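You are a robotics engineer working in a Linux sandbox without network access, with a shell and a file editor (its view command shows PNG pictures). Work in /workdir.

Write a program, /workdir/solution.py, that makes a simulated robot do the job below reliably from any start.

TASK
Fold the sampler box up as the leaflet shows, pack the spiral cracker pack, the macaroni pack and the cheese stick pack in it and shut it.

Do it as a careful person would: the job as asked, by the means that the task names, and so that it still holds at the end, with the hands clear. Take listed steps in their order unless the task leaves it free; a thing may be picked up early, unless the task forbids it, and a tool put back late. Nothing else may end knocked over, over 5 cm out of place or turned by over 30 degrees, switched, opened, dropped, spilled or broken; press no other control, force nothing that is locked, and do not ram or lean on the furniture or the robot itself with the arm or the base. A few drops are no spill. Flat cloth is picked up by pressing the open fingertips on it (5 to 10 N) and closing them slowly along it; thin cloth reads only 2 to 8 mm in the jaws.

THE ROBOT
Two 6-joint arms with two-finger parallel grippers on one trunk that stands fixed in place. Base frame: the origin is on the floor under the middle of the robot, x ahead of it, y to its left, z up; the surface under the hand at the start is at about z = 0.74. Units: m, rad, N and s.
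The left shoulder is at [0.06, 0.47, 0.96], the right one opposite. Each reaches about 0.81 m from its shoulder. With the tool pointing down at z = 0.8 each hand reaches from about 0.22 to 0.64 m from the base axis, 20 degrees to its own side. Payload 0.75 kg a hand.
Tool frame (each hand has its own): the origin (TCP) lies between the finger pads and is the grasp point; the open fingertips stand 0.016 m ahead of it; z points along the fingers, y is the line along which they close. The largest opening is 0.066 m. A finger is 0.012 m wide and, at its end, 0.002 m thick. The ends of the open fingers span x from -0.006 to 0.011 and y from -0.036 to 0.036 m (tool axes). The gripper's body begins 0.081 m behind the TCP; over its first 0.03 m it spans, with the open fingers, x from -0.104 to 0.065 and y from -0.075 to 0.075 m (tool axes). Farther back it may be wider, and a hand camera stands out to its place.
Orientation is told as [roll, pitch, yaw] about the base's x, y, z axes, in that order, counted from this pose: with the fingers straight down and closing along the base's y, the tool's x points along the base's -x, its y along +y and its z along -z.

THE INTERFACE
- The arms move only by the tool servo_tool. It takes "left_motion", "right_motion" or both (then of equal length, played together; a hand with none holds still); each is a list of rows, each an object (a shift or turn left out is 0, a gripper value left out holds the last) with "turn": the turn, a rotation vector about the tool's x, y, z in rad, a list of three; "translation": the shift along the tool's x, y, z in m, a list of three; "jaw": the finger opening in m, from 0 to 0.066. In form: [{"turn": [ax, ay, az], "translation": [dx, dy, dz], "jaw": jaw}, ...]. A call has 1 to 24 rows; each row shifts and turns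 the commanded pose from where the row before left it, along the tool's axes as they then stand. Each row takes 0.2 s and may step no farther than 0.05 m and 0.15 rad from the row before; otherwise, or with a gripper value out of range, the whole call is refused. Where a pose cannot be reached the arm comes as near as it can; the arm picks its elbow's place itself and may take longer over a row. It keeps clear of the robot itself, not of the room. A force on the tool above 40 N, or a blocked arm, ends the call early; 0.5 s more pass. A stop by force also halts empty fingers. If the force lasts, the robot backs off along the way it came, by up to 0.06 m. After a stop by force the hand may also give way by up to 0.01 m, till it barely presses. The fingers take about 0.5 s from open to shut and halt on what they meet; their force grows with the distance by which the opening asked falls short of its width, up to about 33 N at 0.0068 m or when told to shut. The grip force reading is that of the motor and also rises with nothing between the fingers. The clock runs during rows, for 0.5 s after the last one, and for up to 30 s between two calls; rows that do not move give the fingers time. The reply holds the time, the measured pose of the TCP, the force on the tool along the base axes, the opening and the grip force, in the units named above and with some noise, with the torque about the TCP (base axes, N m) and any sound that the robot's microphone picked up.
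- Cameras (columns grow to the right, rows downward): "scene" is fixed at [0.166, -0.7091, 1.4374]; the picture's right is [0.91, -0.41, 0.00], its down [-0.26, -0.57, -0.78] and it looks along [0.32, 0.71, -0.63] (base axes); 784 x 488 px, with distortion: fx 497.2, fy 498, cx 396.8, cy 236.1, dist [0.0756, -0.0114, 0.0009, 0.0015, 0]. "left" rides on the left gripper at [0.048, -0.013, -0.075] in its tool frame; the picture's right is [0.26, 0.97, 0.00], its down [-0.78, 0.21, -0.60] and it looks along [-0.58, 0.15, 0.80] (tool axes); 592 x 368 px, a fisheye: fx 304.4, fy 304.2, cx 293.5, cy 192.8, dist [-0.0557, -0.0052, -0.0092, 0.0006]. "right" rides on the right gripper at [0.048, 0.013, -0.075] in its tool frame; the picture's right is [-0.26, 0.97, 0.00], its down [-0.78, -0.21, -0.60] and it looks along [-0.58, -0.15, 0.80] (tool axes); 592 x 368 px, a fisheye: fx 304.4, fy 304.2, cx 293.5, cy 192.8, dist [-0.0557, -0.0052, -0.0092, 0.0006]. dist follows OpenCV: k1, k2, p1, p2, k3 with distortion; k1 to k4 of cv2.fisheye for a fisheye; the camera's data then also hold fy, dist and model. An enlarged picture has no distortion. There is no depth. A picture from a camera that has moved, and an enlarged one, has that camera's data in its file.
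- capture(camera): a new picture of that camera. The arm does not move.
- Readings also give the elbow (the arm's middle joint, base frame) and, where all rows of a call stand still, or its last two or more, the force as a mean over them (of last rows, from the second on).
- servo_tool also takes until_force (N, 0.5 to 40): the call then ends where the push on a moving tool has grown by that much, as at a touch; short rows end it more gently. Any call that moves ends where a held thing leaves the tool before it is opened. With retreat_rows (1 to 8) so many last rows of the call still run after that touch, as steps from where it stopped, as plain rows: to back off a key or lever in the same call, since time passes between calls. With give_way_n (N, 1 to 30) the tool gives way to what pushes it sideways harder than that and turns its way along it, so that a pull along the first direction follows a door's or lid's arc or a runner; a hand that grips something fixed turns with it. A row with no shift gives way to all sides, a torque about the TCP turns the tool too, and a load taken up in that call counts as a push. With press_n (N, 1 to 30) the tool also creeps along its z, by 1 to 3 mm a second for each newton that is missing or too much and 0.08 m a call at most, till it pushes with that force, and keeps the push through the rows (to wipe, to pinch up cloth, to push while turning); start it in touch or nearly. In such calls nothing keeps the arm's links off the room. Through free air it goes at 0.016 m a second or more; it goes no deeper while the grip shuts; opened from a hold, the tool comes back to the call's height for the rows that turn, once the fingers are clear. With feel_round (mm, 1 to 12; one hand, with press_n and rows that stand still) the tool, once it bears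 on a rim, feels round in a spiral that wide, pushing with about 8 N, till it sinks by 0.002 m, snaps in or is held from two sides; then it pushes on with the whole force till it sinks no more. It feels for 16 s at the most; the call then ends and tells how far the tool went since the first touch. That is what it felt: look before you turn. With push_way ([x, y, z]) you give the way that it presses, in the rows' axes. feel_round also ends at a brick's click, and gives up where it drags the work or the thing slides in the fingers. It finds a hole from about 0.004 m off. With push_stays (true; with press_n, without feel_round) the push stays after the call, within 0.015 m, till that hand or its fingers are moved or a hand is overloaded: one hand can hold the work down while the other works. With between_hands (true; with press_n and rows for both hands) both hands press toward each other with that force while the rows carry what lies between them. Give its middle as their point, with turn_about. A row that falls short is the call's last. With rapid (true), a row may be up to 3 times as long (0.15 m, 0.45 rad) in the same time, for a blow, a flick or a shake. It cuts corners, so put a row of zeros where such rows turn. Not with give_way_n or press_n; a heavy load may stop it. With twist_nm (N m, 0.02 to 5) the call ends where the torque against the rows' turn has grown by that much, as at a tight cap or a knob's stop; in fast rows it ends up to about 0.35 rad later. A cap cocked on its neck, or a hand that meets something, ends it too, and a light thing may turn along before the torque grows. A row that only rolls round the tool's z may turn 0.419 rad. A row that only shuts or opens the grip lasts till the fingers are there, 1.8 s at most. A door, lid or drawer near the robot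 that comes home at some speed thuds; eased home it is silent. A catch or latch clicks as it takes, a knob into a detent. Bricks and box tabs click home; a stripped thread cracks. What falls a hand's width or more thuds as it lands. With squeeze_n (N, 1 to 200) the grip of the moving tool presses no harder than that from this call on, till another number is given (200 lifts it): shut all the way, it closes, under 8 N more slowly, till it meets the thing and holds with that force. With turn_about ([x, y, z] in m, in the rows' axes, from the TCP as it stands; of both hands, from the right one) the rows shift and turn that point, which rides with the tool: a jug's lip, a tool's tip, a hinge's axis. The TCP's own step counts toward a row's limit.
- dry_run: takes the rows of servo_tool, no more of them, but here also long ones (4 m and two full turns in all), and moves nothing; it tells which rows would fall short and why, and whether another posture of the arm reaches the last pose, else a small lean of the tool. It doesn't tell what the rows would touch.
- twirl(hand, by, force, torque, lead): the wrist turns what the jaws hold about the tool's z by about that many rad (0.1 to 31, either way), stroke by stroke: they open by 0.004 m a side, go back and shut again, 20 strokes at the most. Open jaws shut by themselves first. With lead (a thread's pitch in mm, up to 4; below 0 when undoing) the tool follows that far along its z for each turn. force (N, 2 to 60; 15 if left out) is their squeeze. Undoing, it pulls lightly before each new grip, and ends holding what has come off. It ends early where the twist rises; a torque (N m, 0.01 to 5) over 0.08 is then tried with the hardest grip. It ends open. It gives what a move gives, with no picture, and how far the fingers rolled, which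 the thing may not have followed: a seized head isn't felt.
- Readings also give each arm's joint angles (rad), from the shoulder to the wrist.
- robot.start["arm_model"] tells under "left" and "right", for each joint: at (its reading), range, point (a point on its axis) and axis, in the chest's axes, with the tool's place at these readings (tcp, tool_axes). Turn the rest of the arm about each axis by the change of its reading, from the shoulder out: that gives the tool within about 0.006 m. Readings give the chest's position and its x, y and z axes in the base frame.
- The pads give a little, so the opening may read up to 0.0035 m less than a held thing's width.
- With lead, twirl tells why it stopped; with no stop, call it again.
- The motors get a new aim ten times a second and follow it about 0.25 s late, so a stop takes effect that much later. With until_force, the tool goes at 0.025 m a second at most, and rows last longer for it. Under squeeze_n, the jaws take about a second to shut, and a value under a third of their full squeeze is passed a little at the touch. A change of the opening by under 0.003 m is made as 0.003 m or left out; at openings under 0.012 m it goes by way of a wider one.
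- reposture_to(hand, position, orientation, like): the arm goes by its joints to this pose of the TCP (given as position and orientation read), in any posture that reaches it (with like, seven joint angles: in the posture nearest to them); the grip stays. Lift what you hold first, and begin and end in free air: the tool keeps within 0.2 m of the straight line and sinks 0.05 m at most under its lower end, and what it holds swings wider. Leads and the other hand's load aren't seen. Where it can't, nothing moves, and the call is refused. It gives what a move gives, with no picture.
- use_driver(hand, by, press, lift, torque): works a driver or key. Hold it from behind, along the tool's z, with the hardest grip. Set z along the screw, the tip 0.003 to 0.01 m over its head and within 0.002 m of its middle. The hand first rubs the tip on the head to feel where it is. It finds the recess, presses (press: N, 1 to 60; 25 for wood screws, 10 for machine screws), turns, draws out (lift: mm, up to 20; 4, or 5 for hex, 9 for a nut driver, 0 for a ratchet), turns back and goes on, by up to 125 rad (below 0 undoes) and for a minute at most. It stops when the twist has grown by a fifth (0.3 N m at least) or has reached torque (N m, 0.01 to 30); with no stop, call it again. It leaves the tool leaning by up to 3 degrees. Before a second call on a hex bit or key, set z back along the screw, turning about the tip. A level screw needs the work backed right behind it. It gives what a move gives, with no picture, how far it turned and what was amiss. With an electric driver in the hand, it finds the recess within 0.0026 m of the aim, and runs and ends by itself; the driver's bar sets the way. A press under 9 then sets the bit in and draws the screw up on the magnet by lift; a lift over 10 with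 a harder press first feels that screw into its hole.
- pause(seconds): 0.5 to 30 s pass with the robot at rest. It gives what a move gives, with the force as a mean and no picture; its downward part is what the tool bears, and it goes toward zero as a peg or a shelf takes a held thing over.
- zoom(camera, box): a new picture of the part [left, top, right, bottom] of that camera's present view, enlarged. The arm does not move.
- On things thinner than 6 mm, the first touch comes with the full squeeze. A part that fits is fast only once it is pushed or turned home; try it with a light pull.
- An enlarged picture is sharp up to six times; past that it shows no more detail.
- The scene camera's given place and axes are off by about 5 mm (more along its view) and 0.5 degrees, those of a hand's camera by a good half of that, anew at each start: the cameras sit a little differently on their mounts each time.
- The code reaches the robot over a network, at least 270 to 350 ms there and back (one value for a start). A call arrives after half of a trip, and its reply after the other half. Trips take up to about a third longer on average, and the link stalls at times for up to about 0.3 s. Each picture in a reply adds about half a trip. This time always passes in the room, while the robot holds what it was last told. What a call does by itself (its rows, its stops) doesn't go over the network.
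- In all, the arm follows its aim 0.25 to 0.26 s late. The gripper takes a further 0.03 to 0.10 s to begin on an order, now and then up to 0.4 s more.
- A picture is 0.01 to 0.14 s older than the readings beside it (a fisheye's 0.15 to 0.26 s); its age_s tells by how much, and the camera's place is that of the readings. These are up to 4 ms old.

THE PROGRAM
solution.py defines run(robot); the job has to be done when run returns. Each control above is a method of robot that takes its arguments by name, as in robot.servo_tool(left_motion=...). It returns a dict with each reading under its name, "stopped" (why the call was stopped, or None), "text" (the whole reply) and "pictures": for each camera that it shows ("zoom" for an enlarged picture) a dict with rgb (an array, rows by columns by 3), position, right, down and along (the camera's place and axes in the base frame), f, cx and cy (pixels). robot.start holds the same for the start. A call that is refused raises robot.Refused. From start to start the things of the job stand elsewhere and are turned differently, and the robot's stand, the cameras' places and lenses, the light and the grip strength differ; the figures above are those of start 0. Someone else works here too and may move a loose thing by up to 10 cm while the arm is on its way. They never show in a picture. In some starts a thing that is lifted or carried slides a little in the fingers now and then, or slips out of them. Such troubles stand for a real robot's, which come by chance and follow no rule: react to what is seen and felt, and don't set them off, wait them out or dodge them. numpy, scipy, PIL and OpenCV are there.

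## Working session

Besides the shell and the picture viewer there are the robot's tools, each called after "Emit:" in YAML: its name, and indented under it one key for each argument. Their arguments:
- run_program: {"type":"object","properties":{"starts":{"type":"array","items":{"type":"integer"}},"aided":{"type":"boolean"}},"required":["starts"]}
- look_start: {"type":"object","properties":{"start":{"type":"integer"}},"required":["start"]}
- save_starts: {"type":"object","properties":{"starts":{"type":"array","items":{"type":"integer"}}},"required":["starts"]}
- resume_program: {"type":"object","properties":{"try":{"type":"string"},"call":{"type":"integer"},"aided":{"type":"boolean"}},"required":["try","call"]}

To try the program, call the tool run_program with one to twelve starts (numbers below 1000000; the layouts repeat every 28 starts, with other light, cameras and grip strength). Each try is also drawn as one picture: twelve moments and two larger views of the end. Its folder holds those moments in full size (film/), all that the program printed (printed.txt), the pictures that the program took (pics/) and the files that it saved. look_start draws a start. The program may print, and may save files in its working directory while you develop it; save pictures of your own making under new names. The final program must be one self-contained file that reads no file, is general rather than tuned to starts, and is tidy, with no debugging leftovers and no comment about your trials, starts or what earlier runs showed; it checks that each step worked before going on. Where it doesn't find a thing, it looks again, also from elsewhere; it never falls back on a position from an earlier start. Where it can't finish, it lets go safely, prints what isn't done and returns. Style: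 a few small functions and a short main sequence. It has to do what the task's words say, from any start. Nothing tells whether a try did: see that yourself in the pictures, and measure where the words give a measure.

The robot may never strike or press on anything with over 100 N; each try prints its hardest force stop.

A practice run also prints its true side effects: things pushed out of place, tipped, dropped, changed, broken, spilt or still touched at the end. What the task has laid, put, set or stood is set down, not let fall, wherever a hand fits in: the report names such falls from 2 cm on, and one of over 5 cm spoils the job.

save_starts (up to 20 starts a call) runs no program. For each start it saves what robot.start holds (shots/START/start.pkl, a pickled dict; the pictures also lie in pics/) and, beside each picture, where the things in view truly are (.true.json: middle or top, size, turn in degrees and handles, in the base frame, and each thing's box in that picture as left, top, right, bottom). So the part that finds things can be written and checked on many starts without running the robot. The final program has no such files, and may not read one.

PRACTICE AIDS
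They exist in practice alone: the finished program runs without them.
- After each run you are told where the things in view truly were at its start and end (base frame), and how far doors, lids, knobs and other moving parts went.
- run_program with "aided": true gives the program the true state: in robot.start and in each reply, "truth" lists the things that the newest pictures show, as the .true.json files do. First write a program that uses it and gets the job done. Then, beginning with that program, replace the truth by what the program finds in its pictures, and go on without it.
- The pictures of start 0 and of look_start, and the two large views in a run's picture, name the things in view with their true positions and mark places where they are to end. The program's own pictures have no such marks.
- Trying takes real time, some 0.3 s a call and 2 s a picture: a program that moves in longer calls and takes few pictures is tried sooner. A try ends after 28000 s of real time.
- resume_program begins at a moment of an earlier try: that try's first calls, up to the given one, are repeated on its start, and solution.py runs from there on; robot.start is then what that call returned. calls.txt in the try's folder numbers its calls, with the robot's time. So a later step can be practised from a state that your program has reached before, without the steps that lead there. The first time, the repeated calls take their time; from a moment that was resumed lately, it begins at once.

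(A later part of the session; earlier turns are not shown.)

```bash
cd /workdir; grep "TROUBLE" runs/116_*/log.txt; grep "  T " runs/116_start267/log.txt | head -80; cat runs/116_start267/stops.txt | tail -20
```

```text
runs/116_start267/log.txt:  TROUBLE 211 stopped in row 4 (right hand): the force on the tool passed its limit at 40 N (the readings are from after the stop); the commanded pose is now the measured one _play2:1888<lift:1014<look:879<inspect:896<locate:915<seen_angle:1177<break_in:1186<stand_ | F=95 N=9 Fb=-44
  T grip_lightly:1486   5        top=57.5 front=90.5 v=73.67 l[51 76 31] e[0 -0 2] F[-3 2 -2] w9.2 g6 Fr=1 clicks=0
  T press:1037                   top=57.3 front=90.5 v=73.50 l[51 76 31] e[0 -0 2] F[-2 3 -2] w9.2 g6 Fr=3 clicks=0
  T bear:1026                    top=68.7 front=90.1 v=74.98 l[52 77 33] e[2 -0 4] F[-2 2 -5] w8.8 g6 Fr=32 clicks=0
  T press_tabs_home:1508   5     top=92.3 front=90.2 v=74.96 l[47 81 15] e[-3 4 -15] F[3 -4 7] w9.5 g5 Fr=29 clicks=2
  T press_tabs_home:1508   3     top=92.9 front=90.1 v=74.97 l[47 82 13] e[-4 5 -16] F[3 -4 -4] w9.2 g4 Fr=32 clicks=2
  T press_tabs_home:1508   1     top=93.0 front=90.2 v=74.97 l[47 82 19] e[-3 5 -10] F[-0 0 -2] w9.9 g2 Fr=31 clicks=2
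  T press_tabs_home:1509         top=93.4 front=90.6 v=74.71 l[61 76 75] e[-1 -0 -4] F[-1 0 -4] w0.0 g20 Fr=29 clicks=2
  T press_tabs_home:1509         top=93.4 front=90.6 v=74.71 l[61 76 75] e[-1 -0 -4] F[-1 0 -4] w0.0 g20 Fr=29 clicks=2
  T press_tabs_home:1510 200     top=93.6 front=90.5 v=74.89 l[47 74 73] e[-1 -0 -4] F[5 -5 -2] w0.0 g21 Fr=31 clicks=2
  T press:1037                   top=93.6 front=90.5 v=74.89 l[47 73 63] e[-1 -1 -1] F[0 -1 2] w0.0 g20 Fr=32 clicks=2
  T bear:1026                    top=93.8 front=90.5 v=74.89 l[47 74 54] e[-1 0 -3] F[1 -1 25] w0.0 g21 Fr=29 clicks=2
  T press_tabs_home:1512         top=92.6 front=89.5 v=73.77 l[55 84 133] e[-1 2 -3] F[-1 1 -3] w0.0 g21 Fr=-2 clicks=2
left_orientation: [-0.033, 0.167, 0.115]
left_ft_force: [-0.5, 0.7, -0.9]
left_wrist_torque: [-0.11, -0.04, 0.01]
left_gripper_width: 0.0
left_grasp_force: 20.3
left_joint angles: [0.682, 0.831, 0.0, 1.065, 0.148, 1.342, 0.757]
left_elbow: [0.2629, 0.3051, 1.1179]
right_position: [0.3337, 0.0969, 0.8051]
right_orientation: [0.546, 0.026, -0.736]
right_ft_force: [2.2, 3.7, 2.3]
right_wrist_torque: [-0.07, 0.0, 0.02]
right_gripper_width: 0.0
right_grasp_force: 20.0
right_joint angles: [1.168, 0.843, 0.0, 1.211, -0.276, 0.576, 2.103]
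right_elbow: [0.163, -0.2281, 1.115]
left joints allow a turn about the tool's z of: [3.665, -2.269]
chest position: [-0.0001, -0.0001, 0.9599]
chest axes: [[1.0, 0.0, 0.0], [0.0, 1.0, 0.0], [0.0, 0.0, 1.0]]
stops so far: 1, the hardest at 40 N
stopped in row 16 (left hand): the held thing left the tool; the commanded pose is now the measured one {'left_motion': [{'translation': [-0.00025803970215870775, -0.00011452372648654199, -0.0028484276965295985], 'turn': [-0.0003586585722307228, -0.0003409652559967649, 0.0007631878274450336]}, {'translation': [-0.00025875778442990827, -0.00011398058073549752, -0.0028483859666588174], 'turn': [-0.000368319425090778, -0.0003277409986300123, 0.0007474875640979682]}, {'translation': [-0.0002589799564515216, -0.00011345486741714834, -0.0028482949011431336], 'turn': [-0.000364666191782046, -0.00032436560415698026, 0.0007349022413571587]}, {'translation': [-0.0002591695579124975, -0.00011295914403449368, -0.002848200450206173], 'turn': [-0.00036091810296466566, -0.00032089880186678544, 0.0007222185911955902]}, {'translation': [-0.00025932585743809744, -0.00011249421629918287, -0.002848102636429095], 'turn': [-0.0003570740328545642, -0.00031733494877098334, 0.000709434612145859]}, {'translation': [-0.000259448323435163, -0.00011206053372666072, -0.0028480014531019338], 'turn': [-0.0003531330472179957, -0.00031367297010063765, 0.0006965436201756174]}, {'translation': [-0.0002595363951741203, -0.00011165856463339272, -0.002847896891105761], 'turn': [-0.00034909409426756775, -0.0003099117086106483, 0.0006835385442284455]}, {'translation': [-0.0002595894804922061, -0.00011128879785566974, -0.0028477889387434896], 'turn': [-0.0003449560150957426, -0.0003060498965915907, 0.0006704118945369299]}, {'translation': [-0.0002596069532003198, -0.00011095174418746315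, -0.00284767758146931], 'turn': [-0.00034071753837999226, -0.0003020861454409369, 0.0006571557257893976]}, {'translation': [-0.0002595881497411412, -0.00011064793802808247, -0.002847562801568615], 'turn': [-0.00033637726278902357, -0.00029801894183926434, 0.0006437616011053067]}, {'translation': [-0.000259532366219839, -0.00011037793918591658, -0.0028474445778763346], 'turn': [-0.00033193365938763675, -0.00029384662632966484, 0.0006302205475240975]}, {'translation': [-0.00025943885450224746, -0.00011014233479242179, -0.0028473228853851396], 'turn': [-0.00032738505028823974, -0.00028956739016647835, 0.0006165230114240535]}, {'translation': [-0.0002579120919264932, -0.00011142170748470147, -0.0028471968759615773], 'turn': [-0.00031531928167539226, -0.00027820060401744146, 0.0006001214500038831]}, {'translation': [-0.00018792905463055343, -0.00018534516487856562, -0.00284705442210631], 'turn': [6.0279901740691025e-05, 7.553418502404383e-05, 0.0004636949851375435]}, {'translation': [-0.00018798245768697486, -0.00018486492177717702, -0.0028469296151610868], 'turn': [5.787514598692596e-05, 7.364334918871646e-05, 0.000460760140357104]}, {'translation': [-0.0001880485378336627, -0.00018436312256548716, -0.0028468016096464543], 'turn': [5.540340821096992e-05, 7.170464035611205e-05, 0.00045747198075054744]}, {'translation': [-0.00018812744681728777, -0.00018383911913807775, -0.0028466703283981376], 'turn': [5.286282262019246e-05, 6.971690355197396e-05, 0.0004538120513737223]}, {'translation': [-0.00018821934761070747, -0.0001832922200790451, -0.002846535687084595], 'turn': [5.025137675974387e-05, 6.767886745014684e-05, 0.0004497607579030531]}]}
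```

```bash
cd /workdir; grep -n "def press_tabs_home" -A75 src/5_steps.py; grep -n "def grip_lightly" -A20 src/*.py; cat dev/extra.py
```

```text
273:def press_tabs_home(rig):
274-    """Press on the double wall's crest while the left hand leads its tabs to their slots, then with both hands.
275-
276-    The left hand slides off the wall slowly: let go at once, the tabs would jump out of the slots' mouths.
277-    """
278-    left, right = rig.arms
279-    rig.expect({'front wall': 90.5, 'wall top': 60, 'inner wall': 119}, 1.5)
280-    crests = {left: ((48, 74, 57), lean(6, 6)), right: ((-55, 74, 57), lean(-22, -25))}
281-    on_crest = lambda arm: rig.pose(*crests[arm], spin(315) @ V)
282-    lift(right)
283-    right.travel(moved(on_crest(right), 70), 0)
284-    locate(right)
285-    grip, clicks = grip_lightly(left), rig.clicks
286-    press(right, on_crest(right), 31)
287-    for squeeze, pull in ((5, 10), (3, 8), (1, 0)):
288-        left.go([(grip, 0, pull)] * 5, squeeze_n=squeeze)
289-    left.go([moved(grip, 50, 12 * U)], 3)
290-    left.go([moved(on_crest(left), 20)], squeeze_n=200)
291-    press(left, on_crest(left), 25)
292-    rig.play({arm: arm.plan([arm.tip(), on_crest(arm) @ rigid(-0.08 * Z)]) for arm in rig.arms})
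293-    require(rig.clicks > clicks, 'the tabs do not click home')
294-
295-
296-def roll_inner_wall(rig):
297-    """Roll the inner wall over the ears, squeeze the double wall and lock it with its tabs."""
298-    arm = rig.left
299-    bring_box(rig, inset=0.065, toward=0.4, slack=1.3)
300-    hold(rig.right, -112, 25)
301-
302-    def inside(front, bend, slant, outside=None, inset=18, off=0):
303-        point = inner_point(front, bend, inset, -1.5 - off) + 45 * U
304-        jaw = (outside - point[1]) / np.cos(radians(slant)) if outside else 56
305-        return rig.pose(point, lean(0, slant), V, -jaw), jaw
306-
307-    def outside(front, off=0):
308-        return rig.pose(panel_point('front wall', {'front wall': front}, 45, 124, -off), lean(0, 45), V, 66), 66
309-
310-    if rig.angles['wall top'] + rig.angles['inner wall'] < 65:
311-        way = [inside(52, 32, 25, off=14), inside(52, 32, 25), inside(70, 48, 25), inside(85, 70, 25),
312-               inside(90, 90, 25, 98), inside(90, 105, 25, 90)]
313-    else:
314-        way = [outside(45, 20), outside(55), outside(75), outside(91)]
315-    arm.travel(moved(way[0][0], 50), way[0][1])
316-    locate(arm)
317-    try:
318-        arm.go(way + [inside(90, 120, 22, 85)], 12)
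319-        wall = rig.pose((43, 83.5, 20), lean(7, 0), V, 10)
320-        arm.go([inside(90, 135, 18, 84, 16), inside(90, 150, 12, 84, 14), inside(90, 165, 5, 84, 14), (wall, 12)] +
321-               [(wall, 0)] * 3, 5, squeeze_n=200)
322-        for _ in range(4):
323-            arm.go([(arm.tip(), 0, 3)] * 6)
324-            if arm.width < 10.5:
325-                break
326-        require(7 < arm.width < 14, 'the fingers do not hold the double wall')
327-        press_tabs_home(rig)
328-    except Trouble:
329-        rig.expect({'front wall': 50, 'inner wall': 70})
330-        rig.expect({'wall top': 38}, 5)
331-        arm.go([(arm.tip(), jaw) for jaw in (20, 35, 50, 66, 66)] + [moved(arm.tip(), 70, 15 * V)])
332-        raise
333-    park(rig.right)
334-    rig.expect({'wall top': 90, 'inner wall': 90}, 1.5)
335-    rig.expect({'front wall': 89.5})
336-
337-
338-def lock_front(rig):
339-    """Lock the double front wall.  It stays upright only when its tabs are home."""
340-    if rig.angles['front wall'] < 80:
341-        roll_inner_wall(rig)
342-    check(rig.left, 'front wall', 90, (0, 20, 230), (0, 30, 0), 12)
343-    rig.expect(dict.fromkeys(('front wall', 'wall top', 'inner wall', 'far front ear', 'near front ear'), 90), 0)
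344-    rig.expect(dict.fromkeys(('far side', 'near side'), 91.5), 0)
345-
346-
347-def fold_back_and_flap(rig):
348-    """Raise the back wall by the flap, then lay the lid back, which folds the flap in."""
src/5_steps.py:262:def grip_lightly(arm):
src/5_steps.py-263-    """Ease the grip on the double wall, taking it anew where the jaws do not give."""
src/5_steps.py-264-    grip = arm.tip()
src/5_steps.py-265-    for _ in range(4):
src/5_steps.py-266-        arm.go([(grip, 0)] * 5, squeeze_n=5)
src/5_steps.py-267-        if arm.grip < 10:
src/5_steps.py-268-            return grip
src/5_steps.py-269-        arm.go([(grip, 20)] * 4 + [(grip, 0)] * 6, squeeze_n=200)
src/5_steps.py-270-    raise Trouble('the grip on the double wall does not ease')
src/5_steps.py-271-
src/5_steps.py-272-
src/5_steps.py-273-def press_tabs_home(rig):
src/5_steps.py-274-    """Press on the double wall's crest while the left hand leads its tabs to their slots, then with both hands.
src/5_steps.py-275-
src/5_steps.py-276-    The left hand slides off the wall slowly: let go at once, the tabs would jump out of the slots' mouths.
src/5_steps.py-277-    """
src/5_steps.py-278-    left, right = rig.arms
src/5_steps.py-279-    rig.expect({'front wall': 90.5, 'wall top': 60, 'inner wall': 119}, 1.5)
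src/5_steps.py-280-    crests = {left: ((48, 74, 57), lean(6, 6)), right: ((-55, 74, 57), lean(-22, -25))}
src/5_steps.py-281-    on_crest = lambda arm: rig.pose(*crests[arm], spin(315) @ V)
src/5_steps.py-282-    lift(right)
def tlog(tag, rig):
    a = t_angles(); t, i = a.get('wall top', 0), a.get('inner wall', 0); f = a.get('front wall', 0)
    log(f"  T {tag:28s} top={t:.1f} front={f:.1f} v={81.5 + 51 * np.cos(radians(f)) + 7 * np.cos(radians(f + t)) + 52 * np.cos(radians(f + t + i)):.2f} {s_arm(rig.left)} Fr={rig.right.force[2]:.0f} clicks={rig.clicks}")
_old_play = Rig.play
def _play2(rig, plans, **kw):
    try: _old_play(rig, plans, **kw)
    finally:
        c = caller(3)
        if 'press_tabs_home' in c and 'settle' not in c and 'lift' not in c and 'travel' not in c: tlog(caller(1) + str(kw.get('squeeze_n', '')).rjust(4), rig)
Rig.play = _play2
```

```bash
cd /workdir; grep -h "stopped in row" runs/116_start249/stops.txt | cut -c1-260; grep -n "TROUBLE\|step\b" runs/116_start267/log.txt | cut -c1-300 | head -40; grep -n "stopped\|STOP" runs/116_start249/log.txt | cut -c1-400 | head; cat dev/final.sh
```

```text
stopped in row 5 (right hand): the force on the tool passed its limit at 40 N (the readings are from after the stop); the commanded pose is now the measured one {'left_motion': [{'translation': [0.005810926649820691, -0.011162718752423778, -0.02354811990067040
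stopped in row 4 (left hand): the held thing left the tool; the commanded pose is now the measured one {'left_motion': [{'translation': [-0.00042921366016873685, 0.0011852353551367323, 0.002653053238862002], 'turn': [-0.03615817044431399, -0.002400351616301542
stopped in row 15 (left hand): the held thing left the tool; the commanded pose is now the measured one {'left_motion': [{'translation': [-0.0006311910856950931, 0.0003521878286061042, -0.0028482136329706087], 'turn': [-0.00048214533870443154, -0.0004612528545
7:  TROUBLE 211 stopped in row 4 (right hand): the force on the tool passed its limit at 40 N (the readings are from after the stop); the commanded pose is now the measured one _play2:1888<lift:1014<look:879<inspect:896<locate:915<seen_angle:1177<break_in:1186<stand_ | F=95 N=9 Fb=-44
#!/bin/bash
cd /workdir; cat src/[0-9]_*.py > solution.py; python3 -c "import ast;ast.parse(open('/workdir/solution.py').read())"; awk 'length>120 {print "long: "FNR}' solution.py; grep -n "DEBUG\|open(" solution.py; wc -l solution.py; md5sum solution.py
```

```bash
cd /workdir; cat src/4_moves.py
```

```text
# ---------------------------------------------------------------------------------------------- looking

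def viewpoint(arm, eye, target, roll):
    """The hand pose that has its camera at eye, with target in sight just beyond the fingertips."""
    gaze = axes(unit(vec(-0.44, 0.11 * arm.side, 0.9)), vec(0.26 * arm.side, 0.97, 0))
    R = axes(unit(target - eye), spin(roll) @ V) @ gaze.T
    return rigid(eye + R @ vec(-0.048, 0.013 * arm.side, 0.075 + TIP), R)


def look(arm, eye, target):
    """A view of target from eye or, where the arm does not get there, from nearer its own side."""
    lift(arm)
    things = arm.rig.things()
    for share in (0, 0.15, 0.3, 0.5):
        spot = eye + share * (vec(0.33, 0.4 * arm.side, 1.05) - eye)
        poses = [viewpoint(arm, spot, target, roll) for roll in range(-180, 180, 30)]
        postures = [(arm.at_ease(T, 0.025, things=things), T) for T in poses]
        options = [(np.abs(q - arm.aim).max(), T) for q, T in postures if q is not None]
        if options:
            arm.travel(min(options, key=lambda option: option[0])[1], 66 if arm.load is None else None)
            break
    return View(arm.rig, arm)


def inspect(arm, eye=(0, 0, 250), target=(0, -30, 0)):
    """Look at the box, also from elsewhere, till its place is known."""
    rig, views, guess = arm.rig, [], arm.rig.place
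    for aside in ((0, 0, 0), (-90, 40 * arm.side, 20), (60, 90 * arm.side, 0), (-40, -60 * arm.side, 60)):
        view = look(arm, *apply(lying(guess), np.array([vec(*eye) + aside, target]) / 1000))
        guess = rough_place([view], rig.place, rig.angles, 0.13, np.arange(-30, 31, 5))
        guess = rough_place([view], guess, rig.angles, 0.04, np.arange(-6, 7, 2))
        doubt = fit_box(rig, views + [view], (rig.place, guess), 0.01)
        if doubt is None:
            views = []
        elif doubt < 0.0016:
            return
        else:
            views, guess = views + [view], rig.place
    rig.expect({name: rig.angles[name] for name in CREASES if rig.doubts[name] and name != 'wall top'})
    raise Trouble('the box cannot be made out')


def locate(arm):
    """Follow the box's small shifts from where the hand is, or else from above."""
    rig, believed, here = arm.rig, arm.rig.place, arm.tip(arm.aim)
    jaw = np.clip(arm.width, 0, 66) if arm.load is None else None
    if fit_box(rig, [View(rig, arm)], [rig.place], 0.0025) is None:
        inspect(arm)
        arm.travel(moved(here, max(0, 70 - 1000 * (here[2, 3] - TABLE))), jaw)
    require(np.abs((rig.place - believed) * (1, 1, 0.2)).max() < 0.012, 'the box has moved')


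def check(arm, name, rest, eye, target, slack=22):
    """See that a crease has come to rest at about that angle."""
    inspect(arm, eye, target)
    require(abs(arm.rig.angles[name] - rest) < slack, f'the {name} stands at {arm.rig.angles[name]:.0f} degrees')
    arm.rig.expect({name: rest}, 1)


def calibration_poses(arm):
    """Eight views of the blank from postures that differ as much as they can."""
    rig, random, found = arm.rig, np.random.default_rng(0), []
    for _ in range(1500):
        target = apply(rig.box, random.uniform((-0.03, -0.05, 0), (0.03, 0.08, 0)) - 0.12 * V * (arm.side < 0))
        eye = target + random.uniform((-0.2, -0.05, 0.17), (0.08, 0.25, 0.27)) * (1, arm.side, 1)
        T = viewpoint(arm, eye, target, random.uniform(-100, 100))
        q = arm.at_ease(T, 0.035) if T[2, 2] < -0.45 and T[2, 3] > TABLE + 0.075 else None
        if q is not None and abs(q[3]) < 1.3 and len(found) < 100:
            found.append((q * (2, 2, 1.5, 1.5, 1.5, 0.6), T))
        if len(found) == 100:
            break
    require(len(found) >= 8, 'the blank lies out of reach')
    chosen = [max(found, key=lambda option: option[1][2, 3])]
    while len(chosen) < 8:
        chosen.append(max(found, key=lambda option: min(norm(option[0] - q) for q, _ in chosen)))
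    return [T for _, T in chosen]


def survey(rig):
    """Find the blank and the table, and calibrate both arms and their cameras on the blank's outline."""
    rig.colours, (rig.left.errors, rig.right.errors) = {}, np.zeros((2, 18))
    views = [View(rig), View(rig, rig.left), View(rig, rig.right)]
    rig.play({arm: arm.plan([parked(arm)]) for arm in rig.arms})
    views.append(View(rig))
    rig.place = rough_place(views, vec(0.42, 0.05, 0), rig.angles, 0.32, np.arange(-60, 61, 3))
    measure_table(rig, views)
    rig.leaflet = rig.edge + 0.335, -1, 1
    fits = {}

    def add(view, *reaches):
        fit = fit_camera(rig, view, reaches)
        if fit:
            fits[view] = fit
            adjust(rig, fits)

    for view in views[::3]:
        add(view, 10, 6, 4, 3)
    for arm in rig.arms:
        for T in calibration_poses(arm):
            with suppress(Trouble):  # a view from as near as the arm gets serves as well
                arm.travel(T, 66)
            add(View(rig, arm), 40, 25, 15, 8, 4, 3)
        park(arm)
    views = [view for view in fits if view.arm] + [View(rig, arm) for arm in rig.arms]
    for view in views[-2:]:
        rig.colours[view.arm.name] = np.median([other.colour for other in views if other.arm is view.arm], 0)
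        view.paint(rig.colours[view.arm.name])
    measure_table(rig, views)
    for view in fits:
        view.blank_out(rig)
        view.paint(view.colour)
    fits = {view: fit for view in fits for fit in [fit_camera(rig, view, (4, 3, 2), (0.003, 0.015))] if fit}
    agreeing = [view.arm for view, misfit in adjust(rig, fits).items() if misfit < 40]
    require(min(map(agreeing.count, rig.arms)) >= 5, 'the views of the blank do not agree')


def find_pack(rig, name):
    """Look where a pack was last seen, then all over the table."""
    spots = [vec(rig.edge + x, y * side, TABLE)
             for y in (0.35, 0.12, 0.55) for x in (0.24, 0.1, 0.33) for side in (1, -1)]
    if name in rig.packs:
        last = rig.packs[name][:3, 3]
        spots = [last] + sorted(spots, key=lambda spot: norm(spot - last))
    for spot in spots:
        arm = rig.left if spot[1] > 0 else rig.right
        park(arm.other)
        view = look(arm, spot + vec(-0.05, 0, 0.28), spot)
        found = {pack: fit_pack(rig, view, pack) for pack in LABELS}
        for pack, T in found.items():
            if T is not None and (pack == name or norm(gap(T, rig.packs.get(pack, T))[:3]) < 0.13):
                rig.packs[pack] = T
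        if found[name] is not None:
            return
    raise Trouble(f'the {name} cannot be found')


# ---------------------------------------------------------------------------------------------- handling

def parked(arm):
    return rigid(vec(0.3, 0.42 * arm.side, 1.0), DOWN)


def lift(arm):
    """Stop pushing and rise above the walls."""
    here, arm.holds = arm.tip(), None
    if here[2, 3] < TABLE + 0.08:
        arm.go([here, moved(here, 95 - 1000 * (here[2, 3] - TABLE))])


def park(arm):
    if norm(gap(arm.tip(), parked(arm))[:3]) > 0.05:
        lift(arm)
        arm.travel(parked(arm))


def bear(arm, T, force):
    """Press down at T with about that force; return the push that it takes."""
    push = force - 9
    arm.go([T, (T, None, push)])
    for _ in range(3):
        require(gap(T, arm.tip())[2] < 0.011, 'the fingers find nothing to press on')
        if force - arm.force[2] < 2.5:
            break
        push += min(force - arm.force[2], 8)
        arm.go([(T, None, push)])
    return push


def press(arm, T, force):
    arm.go([moved(T, 7)])
    arm.settle(2)
    bear(arm, T, force)


def hold(arm, v, slant, jaw=44, z=3.5, force=24):
    """Pin the box to the table with the open fingertips, at v on its centre line."""
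    if arm.holds != v:
        spot = lambda: arm.rig.pose((0, v, z), lean(0, slant * arm.side), -U * arm.side)
        lift(arm)
        park(arm.other)
        arm.travel(moved(spot(), 70), jaw)
        locate(arm)
        press(arm, spot(), force)
        arm.holds = v


def close_on(arm, way, squeeze, name, widths=(1, 5)):
    """Shut the jaws along a way, wait till they have stopped, and see that they hold something that wide."""
    arm.go(way, squeeze_n=squeeze)
    for _ in range(3):
        if arm.grip < 2 or arm.width > widths[1]:
            arm.rig.pause(0.6)
    require(widths[0] < arm.width < widths[1], f'the fingers missed the {name}')


def drag_spot(arm, ends):
    """A hand pose in the box's frame, on a panel that still lies flat, that is in reach at both ends of a drag."""
    rig = arm.rig
    if rig.packed:
        rows = [-110] if arm.side > 0 else [-250]
    else:
        flat = rig.angles['front wall'] + rig.angles['inner wall'] < 10
        rows = (-200, -160, -250) if arm.side < 0 else (160, 110, 40) if flat else [-10]
    for roll, v, u in grid((0, 40, -40), rows, (0, 50, -50)).reshape(-1, 3):
        grip = rigid(vec(u, v, 3.5) / 1000, spin(roll) @ axes(lean(0, 15 * arm.side), -U * arm.side))
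        if all((T @ grip)[0, 3] > rig.edge + 0.02 and arm.at_ease(moved(T @ grip, z), 0.02, 0) is not None
               for T in ends for z in (0, 70)):
            return grip
    raise Trouble('the box lies out of reach')


def drag(rig, goal):
    """Slide the box to the place goal under a fingertip of each hand."""
    for arm in rig.arms:
        park(arm)
    grips = {arm: drag_spot(arm, (rig.box, lying(goal))) for arm in rig.arms}
    for arm in rig.arms:
        arm.travel(moved(rig.box @ grips[arm], 70), 66)
    locate(rig.right)
    spots = {arm: (rig.box @ grip, lying(goal) @ grip) for arm, grip in grips.items()}
    rig.play({arm: arm.plan([(moved(start, z), 0) for z in (70, 60, 40, 20, 7, 0)] + [(start, 0, 10)])
              for arm, (start, _) in spots.items()}, squeeze_n=200)
    plans = {}
    for arm, (start, end) in spots.items():
        push = np.clip(21 - 0.65 * arm.force[2], 5, 12) * (0.55 * unit(gap(end, start)[:3] + 1e-6) - Z)
        plans[arm] = arm.plan([(start, None, push * Z)] + [(end, None, push)] * 3, 10)
    rig.place = (rig.place + goal) / 2
    with suppress(Trouble):  # where a finger jams, the box has come only part of the way
        rig.play(plans)
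        rig.place = goal
    rig.play({arm: arm.plan([arm.tip(), moved(arm.tip(), 90)]) for arm in rig.arms})
    park(rig.right)
    inspect(rig.left)


def bring_box(rig, nearest=0.372, farthest=0.41, inset=0.04, toward=0, slack=1):
    """See that the box lies square before the robot, its middle between these x and inset from the table's edge.

    Where the edge keeps it far out, it also goes toward the left or right hand, whichever has to reach across.
    """
    nearest = max(nearest, rig.edge + inset)
    farthest = max(farthest, nearest + 0.02)
    middle = (nearest + farthest) / 2
    goal = vec(middle, WORK_Y + toward * max(0, middle - 0.4), 0)
    for _ in range(8):
        if (np.abs(rig.place - goal) < slack * vec(farthest - middle, 0.012, radians(3))).all():
            return
        clear_way(rig, goal)
        drag(rig, goal)
    raise Trouble('the box does not slide into place')


def make_room(rig, end, toward):
    """Bring the box to where a hand fits beside its far or near edge, with table under the fingers."""
    if end == 'far':
        farthest = min(0.393, rig.leaflet[0] - 0.175)
        bring_box(rig, min(0.372, farthest - 0.02), farthest, toward=1.5)
    else:
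        bring_box(rig, 0.397, 0.43, inset=0.088, toward=toward)


class Crease:
    """The moves by which one hand raises a flat panel.  Points are (outward from the hinge, up)."""

    def __init__(self, arm, name, hinge, outward, length, y, slant=0):
        self.arm, self.rig, self.name, self.length = arm, arm.rig, name, length
        self.hinge, self.outward, self.upright = vec(*hinge, 0), outward, axes(lean(0, slant * arm.side), y)

    def outer(self, point, tilt=0, jaw=66):
        """The hand pose with the outer fingertip at point, tilted toward the hinge."""
        R = rotation(np.cross(self.outward, Z) * radians(tilt))
        middle = self.hinge + self.outward * point[0] + Z * point[1] - R @ self.outward * jaw / 2
        return self.rig.box @ rigid(middle / 1000, R @ self.upright)

    def inner(self, point, tilt, jaw):
        return self.outer(vec(*point) + jaw * polar(tilt), tilt, jaw)

    def edge(self, angle, inset=0):
        """A point on the panel's underside, inset from its free edge."""
        return vec(0, 1.5) + polar(angle) * (self.length - inset) + polar(angle - 90) * 1.5

    def force(self, angle, newtons):
        along, up = polar(angle) * newtons
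        return self.rig.box[:3, :3] @ (self.outward * along + Z * up)

    def felt_angle(self):
        T = inv(self.rig.box) @ self.arm.tip()
        finger = 1000 * T[:3, 3] + T[:3, 1] * np.sign(T[:3, 1] @ self.outward) * self.arm.width / 2 - self.hinge
        return np.degrees(np.arctan2(finger[2] - 1.5, finger @ self.outward)) + 1.5

    def pinch(self, top, tilt, inset):
        """Pin the card behind the crease, close the other finger on the panel's edge and roll the edge up."""
        arm, span = self.arm, self.length + inset - 1
        wide = min(66, span + 9)
        at = lambda tilt, jaw, z=0: self.inner((-inset, 3.5 + z), tilt, jaw)
        arm.go([(at(tilt, wide, 20), wide), at(tilt, wide, 7)])
        arm.settle()
        push = bear(arm, at(tilt, wide), 28)
        arm.go([(at(tilt, span + slack), 0, push) for slack in (5, 2, 0, 0, 0)], squeeze_n=12)
        arm.go([(at(t, span - t / 10), 0, push) for t in (0, 3, 6, 10, 15, *range(20, top - 2, 6), top)])
        here, wide = arm.tip(), min(66, arm.width + 9)
        aside = here[:3, 1] * np.sign(here[:3, 1] @ self.rig.box[:3, :3] @ self.outward) * (wide - arm.width) / 2
        arm.go([(here, 0, arm.push / 2), (moved(here, 0, aside), wide, 2),
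                *[(moved(here, z, aside), wide) for z in (2, 4, 12)], (moved(here, 20, aside), 66)])

    def seen_angle(self, rise):
        """Measure the panel's angle, which should have grown by about that much."""
        angle = self.rig.angles[self.name] + rise
        self.rig.expect({self.name: angle}, 20 if angle > 2 else 0)
        locate(self.arm)
        return self.rig.angles[self.name]

    def break_in(self, tops, inset):
        """Pinch the panel up, a little and then more, till a finger fits under its edge.  Returns its angle."""
        angle = self.seen_angle(0)
        for tilt in (-2.3, -2.3, -1.5, -3, -2, -1, -2.3):
            if angle < 14.5:
                self.pinch(tops[1] if angle > 6 else tops[0], tilt, inset)
                angle = self.seen_angle(9)
        require(angle >= 14.5, f'the {self.name} slips out of the pinch')
        return angle

    def stand_up(self, tops=(24, 30), inset=8):
        """Lead the panel's edge along its arc with the outer finger till it stands upright."""
        arm = self.arm
        arm.travel(self.inner((-7, 70), 0, 66), 66)
        angle = self.break_in(tops, inset)
        start = min(angle, 50)
        under = self.edge(start)[1] - 4 if start < 28 else 14
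        arc = [*np.arange(start + 4, 55, 5), 60, 70, 80, 90]
        if angle < 62:
            arm.go([self.outer((self.length + 7, 40), 10), self.outer((self.length + 6, 9))])
            arm.settle()
            approach = self.length + 2, 4.5
        else:
            approach = self.edge(start) + (0, 30)
        self.rig.expect({self.name: 50})
        leading = lambda t: self.outer(self.edge(t) - (0, np.interp(t, (55, 80), (under, 16))))
        arm.go([self.outer(approach)] +
               [(leading(t), 66, self.force(180, 4 if t < 65 else 2)) for t in (start, start, *arc)])

    def pushing(self, angle, newtons=0):
        return self.outer(self.edge(angle, 13), -4), 66, self.force(angle + 90, newtons)

    def ease_back(self, top):
        self.arm.go([self.pushing(t) for t in np.linspace(top, 95, 4)] +
                    [self.outer(self.edge(80)), self.outer(self.edge(80) + (0, 30))])

    def take_as_handle(self, pose, squeeze):
        """Close the jaws on the upright panel, with the outer finger staying at pose(jaw)."""
        close_on(self.arm, [(pose(jaw), jaw) for jaw in (55, 44, 33, 22, 11, 3, 0, 0, 0)], squeeze, self.name)
```

```bash
cd /workdir; cut -c1-330 runs/116_start267/log.txt | head -30; grep -n "F=" dev/hooks.py | head; cut -c1-330 runs/116_start249/log.txt | grep -v "  T " | head -40
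```

```text
0 find the blank @0 t=0 real=0  (470,5,-16.6)
  gauge [2.1 0.5 0. ] edge 0.312 [-0.75  0.54] [ 0.65  -0.308  0.108]
1 find the packs @46 t=110 real=93  (472,6,-16.6)
2 fold the far side up @60 t=146 real=123  (472,6,-16.6)
3 fold the near side up @179 t=422 real=306 F=95 Ff=-44 Fb=-44 (388,37,-1.0)
  fit 210 locate:914<seen_angle FAIL m16 w0.18 err [1.2 0.6 0.2] N=9?/9
  TROUBLE 211 stopped in row 4 (right hand): the force on the tool passed its limit at 40 N (the readings are from after the stop); the commanded pose is now the measured one _play2:1888<lift:1014<look:879<inspect:896<locate:915<seen_angle:1177<break_in:1186<stand_ | F=95 N=9 Fb=-44
4 fold the far front ear in @250 t=570 real=406 F=95 N=95 Ff=-43 Nf=-43 Fb=-44 Nb=-43 (413,36,-0.4)
5 fold the near front ear in @282 t=654 real=463 F=92 N=95 Ff=93 Nf=-43 Fb=-44 Nb=-43 front=1 (390,35,0.0)
6 fold the far back ear in @293 t=691 real=492 F=92 Ff=93 Nf=92 Fb=-44 Nb=-43 (390,35,0.0)
7 fold the near back ear in @313 t=740 real=527 F=92 N=92 Ff=93 Nf=92 Fb=93 Nb=-43 front=-2 inner=1 (389,35,-0.2)
8 raise the front wall @324 t=774 real=555 F=92 N=92 Ff=93 Nf=92 Fb=93 Nb=92 front=-2 inner=1 (390,35,-0.1)
9 roll the inner wall over @358 t=846 real=606 F=91 N=91 Nf=90 Fb=93 Nb=92 top=1 inner=33 (390,35,0.0)
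  T grip_lightly:1486   5        top=57.5 front=90.5 v=73.67 l[51 76 31] e[0 -0 2] F[-3 2 -2] w9.2 g6 Fr=1 clicks=0
  T press:1037                   top=57.3 front=90.5 v=73.50 l[51 76 31] e[0 -0 2] F[-2 3 -2] w9.2 g6 Fr=3 clicks=0
  T bear:1026                    top=68.7 front=90.1 v=74.98 l[52 77 33] e[2 -0 4] F[-2 2 -5] w8.8 g6 Fr=32 clicks=0
  T press_tabs_home:1508   5     top=92.3 front=90.2 v=74.96 l[47 81 15] e[-3 4 -15] F[3 -4 7] w9.5 g5 Fr=29 clicks=2
  T press_tabs_home:1508   3     top=92.9 front=90.1 v=74.97 l[47 82 13] e[-4 5 -16] F[3 -4 -4] w9.2 g4 Fr=32 clicks=2
  T press_tabs_home:1508   1     top=93.0 front=90.2 v=74.97 l[47 82 19] e[-3 5 -10] F[-0 0 -2] w9.9 g2 Fr=31 clicks=2
  T press_tabs_home:1509         top=93.4 front=90.6 v=74.71 l[61 76 75] e[-1 -0 -4] F[-1 0 -4] w0.0 g20 Fr=29 clicks=2
  T press_tabs_home:1509         top=93.4 front=90.6 v=74.71 l[61 76 75] e[-1 -0 -4] F[-1 0 -4] w0.0 g20 Fr=29 clicks=2
  T press_tabs_home:1510 200     top=93.6 front=90.5 v=74.89 l[47 74 73] e[-1 -0 -4] F[5 -5 -2] w0.0 g21 Fr=31 clicks=2
  T press:1037                   top=93.6 front=90.5 v=74.89 l[47 73 63] e[-1 -1 -1] F[0 -1 2] w0.0 g20 Fr=32 clicks=2
  T bear:1026                    top=93.8 front=90.5 v=74.89 l[47 74 54] e[-1 0 -3] F[1 -1 25] w0.0 g21 Fr=29 clicks=2
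  T press_tabs_home:1512         top=92.6 front=89.5 v=73.77 l[55 84 133] e[-1 2 -3] F[-1 1 -3] w0.0 g21 Fr=-2 clicks=2
END @389 t=911 real=652 F=92 N=91 Ff=90 Fb=93 Nb=92 front=90 top=93 inner=87 (398,35,2.6)
0 find the blank @0 t=0 real=0  (401,-22,-36.4)
  gauge [ 4.5 -3.7 -0.3] edge 0.258 [-0.75  0.54] [ 0.592 -0.32   0.096]
1 find the packs @46 t=106 real=96  (405,-26,-36.7)
2 fold the far side up @56 t=128 real=122  (405,-26,-36.7)
  fit 135 locate:914<hold FAIL m18 w0.00 err [-1.  -0.4 -0.1] 
3 fold the near side up @183 t=389 real=297 F=95 Ff=-44 Fb=-44 (388,35,-1.0)
4 fold the far front ear in @230 t=490 real=376 F=95 N=95 Ff=-44 Nf=-43 Fb=-44 Nb=-43 (415,34,-0.2)
5 fold the near front ear in @261 t=574 real=431 F=92 N=95 Ff=93 Nf=-43 Fb=-44 Nb=-43 front=1 back=-1 lid=1 (387,34,0.3)
6 fold the far back ear in @272 t=611 real=458 F=92 Ff=93 Nf=92 Fb=-44 Nb=-43 back=-1 lid=1 (387,34,0.4)
7 fold the near back ear in @290 t=657 real=494 F=92 N=92 Ff=93 Nf=92 Fb=93 Nb=-43 front=-2 inner=1 (387,34,0.1)
8 raise the front wall @301 t=692 real=522 F=92 N=92 Ff=93 Nf=92 Fb=93 Nb=93 front=-1 inner=1 (387,34,0.1)
9 roll the inner wall over @340 t=768 real=576 F=92 N=91 Nf=90 Fb=92 Nb=93 top=1 inner=32 (387,34,-0.0)
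  fit 342 locate:914<roll_inner_wall 0.9 m107 w0.00 err [-1.3  3.5  0. ] inner=30/32
  fit 351 locate:914<press_tabs_home 0.8 m78 w0.00 err [-1.3  3.6  0.3] 
END @371 t=833 real=625 F=92 N=91 Ff=90 Nf=90 Fb=92 Nb=93 front=90 top=93 inner=86 (389,35,1.1)
```

```bash
cd /workdir; cat src/2_robot.py
```

```text
# ---------------------------------------------------------------------------------------------- the robot

STIFFNESS = vec(90, 165, 185, 60, 135, 28)
STICTION = vec(4.2, 10.8, 8.7, 4, 3, 5) / 1000
JOINTS = [0, 1, 3, 4, 5, 6]
HAND_BODY = [((-22, -75, -125), (22, 75, -91)), ((20, -30, -112), (66, 30, -80)),
             ((-108, -25, -160), (0, 25, -107)), ((-32, -30, -230), (32, 30, -125))]
BLOCK_POINTS = grid([0, 0.5, 1], np.linspace(0, 1, 5), [0, 1]).reshape(-1, 3)


class Arm:
    """One arm: its kinematics, corrected by calibration, and its moves."""

    def __init__(self, rig, name, start):
        model, chest = start['arm_model'][name], np.array(start['chest position'])
        self.rig, self.name, self.side = rig, name, 1 if name == 'left' else -1
        self.zero = np.array(model['at'])[JOINTS]
        self.limits = (np.array(model['range'])[JOINTS] + (0.05, -0.05)).T
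        self.limits[0, 2] = 0.3  # the elbow stays bent
        self.points = np.array(model['point'])[JOINTS] + chest
        self.axes = np.array([unit(np.array(model['axis'][j])) for j in JOINTS])
        self.tool = rigid(model['tcp'] + chest, Rotation.from_matrix(np.transpose(model['tool_axes'])).as_matrix())
        self.errors = np.zeros(18)  # joint offsets, the pose of the arm's foot, the pose of its camera
        self.holds = self.load = None  # where it pins the box; points of the pack that it carries
        self.read(start)
        self.restart(self.q, np.zeros(3))

    @property
    def other(self):
        return self.rig.right if self.side > 0 else self.rig.left

    def read(self, reply):
        value = lambda key: reply[f'{self.name}_{key}']
        self.q = np.array(value('joint angles'))[JOINTS]
        self.reading = rigid(value('position'), Rotation.from_euler('xyz', value('orientation')).as_matrix() @ DOWN)
        self.force = np.array(reply.get(f'{self.name}_mean force', value('ft_force')))
        self.width, self.grip = 1000 * value('gripper_width'), value('grasp_force')

    def restart(self, aim, push, strain=0):
        """Take the present readings, with that strain in the joints, as the state that the robot now commands."""
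        self.sent, self.aim, self.push = self.q + strain, aim, push
        self.command = self.forward(self.sent)[0] @ inv(self.forward(self.q)[0]) @ self.reading
        self.bias, self.heading = np.zeros((2, 6))

    def strain(self, q, force):
        """How far beyond q the soft joints have to be aimed for the fingertips to push with that force."""
        T, joint_axes, joint_points = self.forward(q, self.errors)
        return np.cross(joint_axes, apply(T, TIP * Z) - joint_points) @ force / STIFFNESS

    def forward(self, q, errors=None):
        """The TCP's pose and the joints' axes and points: as read, or with errors as they truly are."""
        R, t, joint_axes, joint_points = np.eye(3), np.zeros(3), [], []
        if errors is not None:
            q, R = q + errors[:6], rotation(errors[9:12])
            t = self.points[1] - R @ self.points[1] + errors[6:9]
        for axis, point, angle in zip(self.axes, self.points, q - self.zero):
            joint_axes.append(R @ axis)
            joint_points.append(R @ point + t)
            turn = rotation(axis * angle)
            t, R = t + R @ (point - turn @ point), R @ turn
        return rigid(t, R) @ self.tool, np.array(joint_axes), np.array(joint_points)

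    def tip(self, q=None):
        return self.forward(self.q if q is None else q, self.errors)[0] @ rigid(TIP * Z)

    def inverse(self, T, q, weight=0.2):
        """Joint angles near q for the fingertip pose T, and the shift and turn by which they miss it."""
        weights = np.repeat([1, weight], 3)
        for _ in range(40):
            S, joint_axes, joint_points = self.forward(q, self.errors)
            tip = apply(S, TIP * Z)
            miss = np.r_[T[:3, 3] - tip, cv2.Rodrigues(T[:3, :3] @ S[:3, :3].T)[0].ravel()]
            J = (np.c_[np.cross(joint_axes, tip - joint_points), joint_axes] * weights).T
            solve = lambda J: np.linalg.solve(J.T @ J + 2e-5 * np.eye(6), J.T @ (miss * weights))
            step = solve(J)
            step = solve(J * ~((q <= self.limits[0]) & (step < 0) | (q >= self.limits[1]) & (step > 0)))
            if np.abs(step).max() < 2e-4:
                break
            q = np.clip(q + step * min(1, 0.4 / np.abs(step).max()), *self.limits)
        return q, miss

    def posture(self, T):
        """Joint angles for T with the wrist unflipped, or None."""
        if norm(apply(T, -0.2 * Z) - self.points[1]) < 0.66:
            for roll in (0, -2, 2):
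                q, miss = self.inverse(T, vec(0.7, 0.6, 1.4, 0, 0.9, roll))
                if norm(miss) < 0.003 and q[4] > 0:
                    return q
        return None

    def at_ease(self, T, room=0.012, jaw=66, things=None):
        """Joint angles for T if it lies well within reach and has that much room, or None."""
        q = self.posture(T)
        if q is None or not 0.45 < q[2] < 2.5 or q[4] < 0.3 or abs(q[3]) > 1.5 or abs(q[5]) > 2.8:
            return None
        return q if self.clearance(q, jaw, things) > room else None

    def blocks(self, jaw):
        """Low and high corners of blocks that enclose the hand, in the fingertips' frame."""
        blocks = HAND_BODY + ([] if self.load is None else [(1000 * self.load.min(0), 1000 * self.load.max(0))])
        for depth in (10, 30, 50, 70, 90):
            x, y = min(5 + 0.27 * depth, 25), jaw / 2 + min(2 + 0.4 * depth, 26)
            blocks.append(((-x, -y, -depth), (x, y, min(0, 20 - depth))))
        return np.array(blocks) / 1000

    def body(self, q, jaw):
        """Points on the hand, points along the forearm, and a function for the hand's distance from points."""
        T, _, joints = self.forward(q, self.errors)
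        T = T @ rigid(TIP * Z)
        low, high = self.blocks(jaw).transpose(1, 0, 2)

        def distance(points):
            local = apply(inv(T), points)[:, None]
            return norm(np.maximum(0, np.maximum(low - local, local - high)), axis=2).min()

        hand = apply(T, (low[:, None] + BLOCK_POINTS * (high - low)[:, None]).reshape(-1, 3))
        return hand, np.linspace(joints[2], joints[4], 8), distance

    def clearance(self, q, jaw=66, things=None):
        """The arm's distance from the room, the robot's stand, the other arm and, if given, the table and things."""
        hand, forearm, distance = self.body(q, jaw)
        other_hand, other_forearm, other_distance = self.other.body(self.other.q, self.other.width)
        gaps = [self.rig.room(hand).min(), self.rig.room(forearm).min() - 0.04,
                np.maximum(hand[:, 0] - 0.185, hand[:, 2] - 0.84).min(),
                distance(other_hand) - 0.008, other_distance(hand) - 0.008,
                distance(other_forearm) - 0.043, other_distance(forearm) - 0.043,
                norm(forearm[:, None] - other_forearm, axis=2).min() - 0.078]
        if things is not None:
            gaps += [distance(things), hand[:, 2].min() - TABLE - 0.02]
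        return min(gaps)

    def between(self, start, end):
        """Joint rows from start to end, each short enough for one row of servo_tool."""
        count = 1
        while True:
            rows = np.linspace(start, end, count + 1)
            poses = [self.forward(q)[0] for q in rows]
            steps = np.array([gap(a, b) for a, b in zip(poses, poses[1:])])
            excess = max(norm(steps[:, :3], axis=1).max() / 0.032, norm(steps[:, 3:], axis=1).max() / 0.115,
                         np.abs(end - start).max() / count / 0.2)
            if excess <= 1:
                return list(rows[1:])
            count = max(count + 1, int(count * excess))

    def plan(self, way, step=28):
        """Joint rows along straight lines through way points: a pose, (pose, jaw) or (pose, jaw, force).

        The force is a vector, or a number for straight down.
        """
        q, S, push, rows = self.aim, self.tip(self.aim), self.push, []
        for point in way:
            T, jaw, force = (point, None, 0) if isinstance(point, np.ndarray) else (*point, 0)[:3]
            force, leg = -force * Z if np.isscalar(force) else force, gap(T, S)
            count = int(np.ceil(max(1, norm(leg[:3]) * 1000 / step, norm(leg[3:]) / 0.11, norm(force - push) / 10)))
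            for share in np.arange(1, count + 1) / count:
                q, miss = self.inverse(nudge(S, leg * share), q, 0.04)
                require(norm(miss[3:]) < 0.15, f'a pose is out of the {self.name} arm\'s reach')
                rows.append((q + self.bias + self.strain(q, push + (force - push) * share), jaw))
            S, push = T, force
        self.aim, self.push = q, push
        return rows

    def row(self, q, jaw):
        """The servo_tool row to q, overshot by each joint's friction."""
        self.heading = np.clip(self.heading + (q - self.sent) / 0.002, -1, 1)
        T = self.forward(q + STICTION * self.heading)[0]
        step = gap(inv(self.command) @ T, np.eye(4))
        step /= max(1, norm(step[:3]) / 0.049, norm(step[3:]) / 0.148)
        self.command, self.sent = self.command @ nudge(np.eye(4), step), q
        row = {'translation': step[:3].tolist(), 'turn': step[3:].tolist()}
        return row if jaw is None else {**row, 'jaw': float(jaw) / 1000}

    def go(self, way, step=28, **options):
        self.rig.play({self: self.plan(way, step)}, **options)

    def travel(self, T, jaw=None):
        """Move through free air to T, by that one of a few routes which keeps best clear of everything."""
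        end, things, up, routes = self.posture(T), self.rig.things(), vec(0, -0.35, 0.2, 0, 0.15, 0), []
        require(end is not None, f'a pose is out of the {self.name} arm\'s reach')
        for via in ([], [(self.aim + end) / 2 + 0.6 * up], *([self.aim + k * up, end + k * up] for k in (0.6, 1.3, 2))):
            corners = [self.aim, *via, end]
            rows = sum((self.between(a, b) for a, b in zip(corners, corners[1:])), [])
            risk = sum(max(0, 0.02 - self.clearance(q, max(self.width, jaw or 0), things)) ** 2 for q in rows[:-1])
            routes.append((risk + 2e-6 * len(rows), rows))
            if risk < 1e-5:
                break
        rows = min(routes, key=lambda route: route[0])[1]
        self.aim, self.push = end, np.zeros(3)
        self.rig.play({self: [(q + self.bias, jaw) for q in rows + rows[-1:]]})
        self.bias = self.bias + 0.3 * np.clip(self.aim - self.q, -0.04, 0.04)

    def settle(self, within=1.2):
        """Correct the command till the readings agree with the aim."""
        for _ in range(3):
            miss = gap(self.tip(self.aim), self.tip())
            if norm(miss[:3]) * 1000 < within and norm(miss[3:]) < 0.015:
                break
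            change = 0.8 * np.clip(self.aim - self.q, -0.04, 0.04)
            self.bias = self.bias + change
            self.rig.play({self: [(self.sent + change, None)]})


class Rig:
    """The robot and what it knows of the table, the box and the packs."""

    def __init__(self, robot):
        self.robot, self.clicks = robot, 0
        self.left, self.right = self.arms = [Arm(self, name, robot.start) for name in ('left', 'right')]
        self.colours = {}  # the table's colour in each camera
        self.edge = self.ends = self.leaflet = None  # the table's near edge and ends; the leaflet's foot and ends
        self.place, self.angles, self.doubts = None, dict.fromkeys(CREASES, 0.0), dict.fromkeys(CREASES, 0.0)
        self.packs, self.packed, self.dropped = {}, set(), set()

    @property
    def box(self):
        return lying(self.place)

    def pose(self, point, z, y, jaw=0):
        """The hand pose in the box's frame that has the finger on the +y side at point."""
        R = axes(z, y)
        return self.box @ rigid((vec(*point) - R[:, 1] * jaw / 2) / 1000, R)

    def expect(self, angles, doubt=40):
        """Note the angles at which creases should now come to rest, and by how much they may be off.

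        With a doubt of 1 they are measured anew only if the box cannot be made out, with 0 never.
        """
        self.angles.update(angles)
        self.doubts.update(dict.fromkeys(angles, doubt))

    def things(self):
        return np.vstack([box_points(self.place, self.angles)] + [apply(T, PACK_POINTS) for T in self.packs.values()])

    def room(self, points):
        """How far points lie from the leaflet and from the wall behind the table."""
        x, y, z = points.T
        foot, right, left = self.leaflet
        sheet = np.maximum(foot - 0.005 + 0.25 * np.minimum(z - TABLE, 0.35) - x, np.maximum(y - left, right - y))
        return np.minimum(sheet, self.edge + 0.435 - x)

    def take(self, reply):
        self.clicks += reply['text'].count('click')
        for arm in self.arms:
            arm.read(reply)
        return reply

    def pause(self, seconds):
        self.take(self.robot.pause(seconds=seconds))

    def play(self, plans, **options):
        """Send each arm's joint rows, together."""
        rows = {}
        for arm, plan in plans.items():
            starts = [arm.sent] + [q for q, _ in plan]
            rows[arm] = [(p, jaw) for start, (q, jaw) in zip(starts, plan) for p in arm.between(start, q)]
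        count = max(map(len, rows.values()))
        rows = {arm: plan + plan[-1:] * (count - len(plan)) for arm, plan in rows.items()}
        for first in range(0, count, 24):
            motion = {f'{arm.name}_motion': [arm.row(*r) for r in plan[first:first + 24]] for arm, plan in rows.items()}
            reply = self.take(self.robot.servo_tool(**motion, **options))
            stopped = reply['stopped']
            if stopped and 'left the tool' in stopped:
                done = first + int(stopped.split('row ')[1].split()[0]) - 1
                for arm in self.arms:
                    rows[arm] = [(q - arm.bias, jaw) for q, jaw in rows.get(arm, [])[done:] or [(arm.sent, None)]]
                    arm.restart(arm.aim, arm.push)
                return self.play(rows, **options)
            let_up = any(arm.force[2] < 6 < -arm.push[2] for arm in self.arms if arm not in rows)
            if stopped or let_up or 'short' in reply['text']:
                for arm in self.arms if stopped or let_up else rows:
                    push = np.zeros(3) if stopped else -arm.force
                    arm.restart(arm.q, push, arm.strain(arm.q, push))
                raise Trouble(stopped or ('a hand has lost its hold' if let_up else 'an arm fell short of its pose'))
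```

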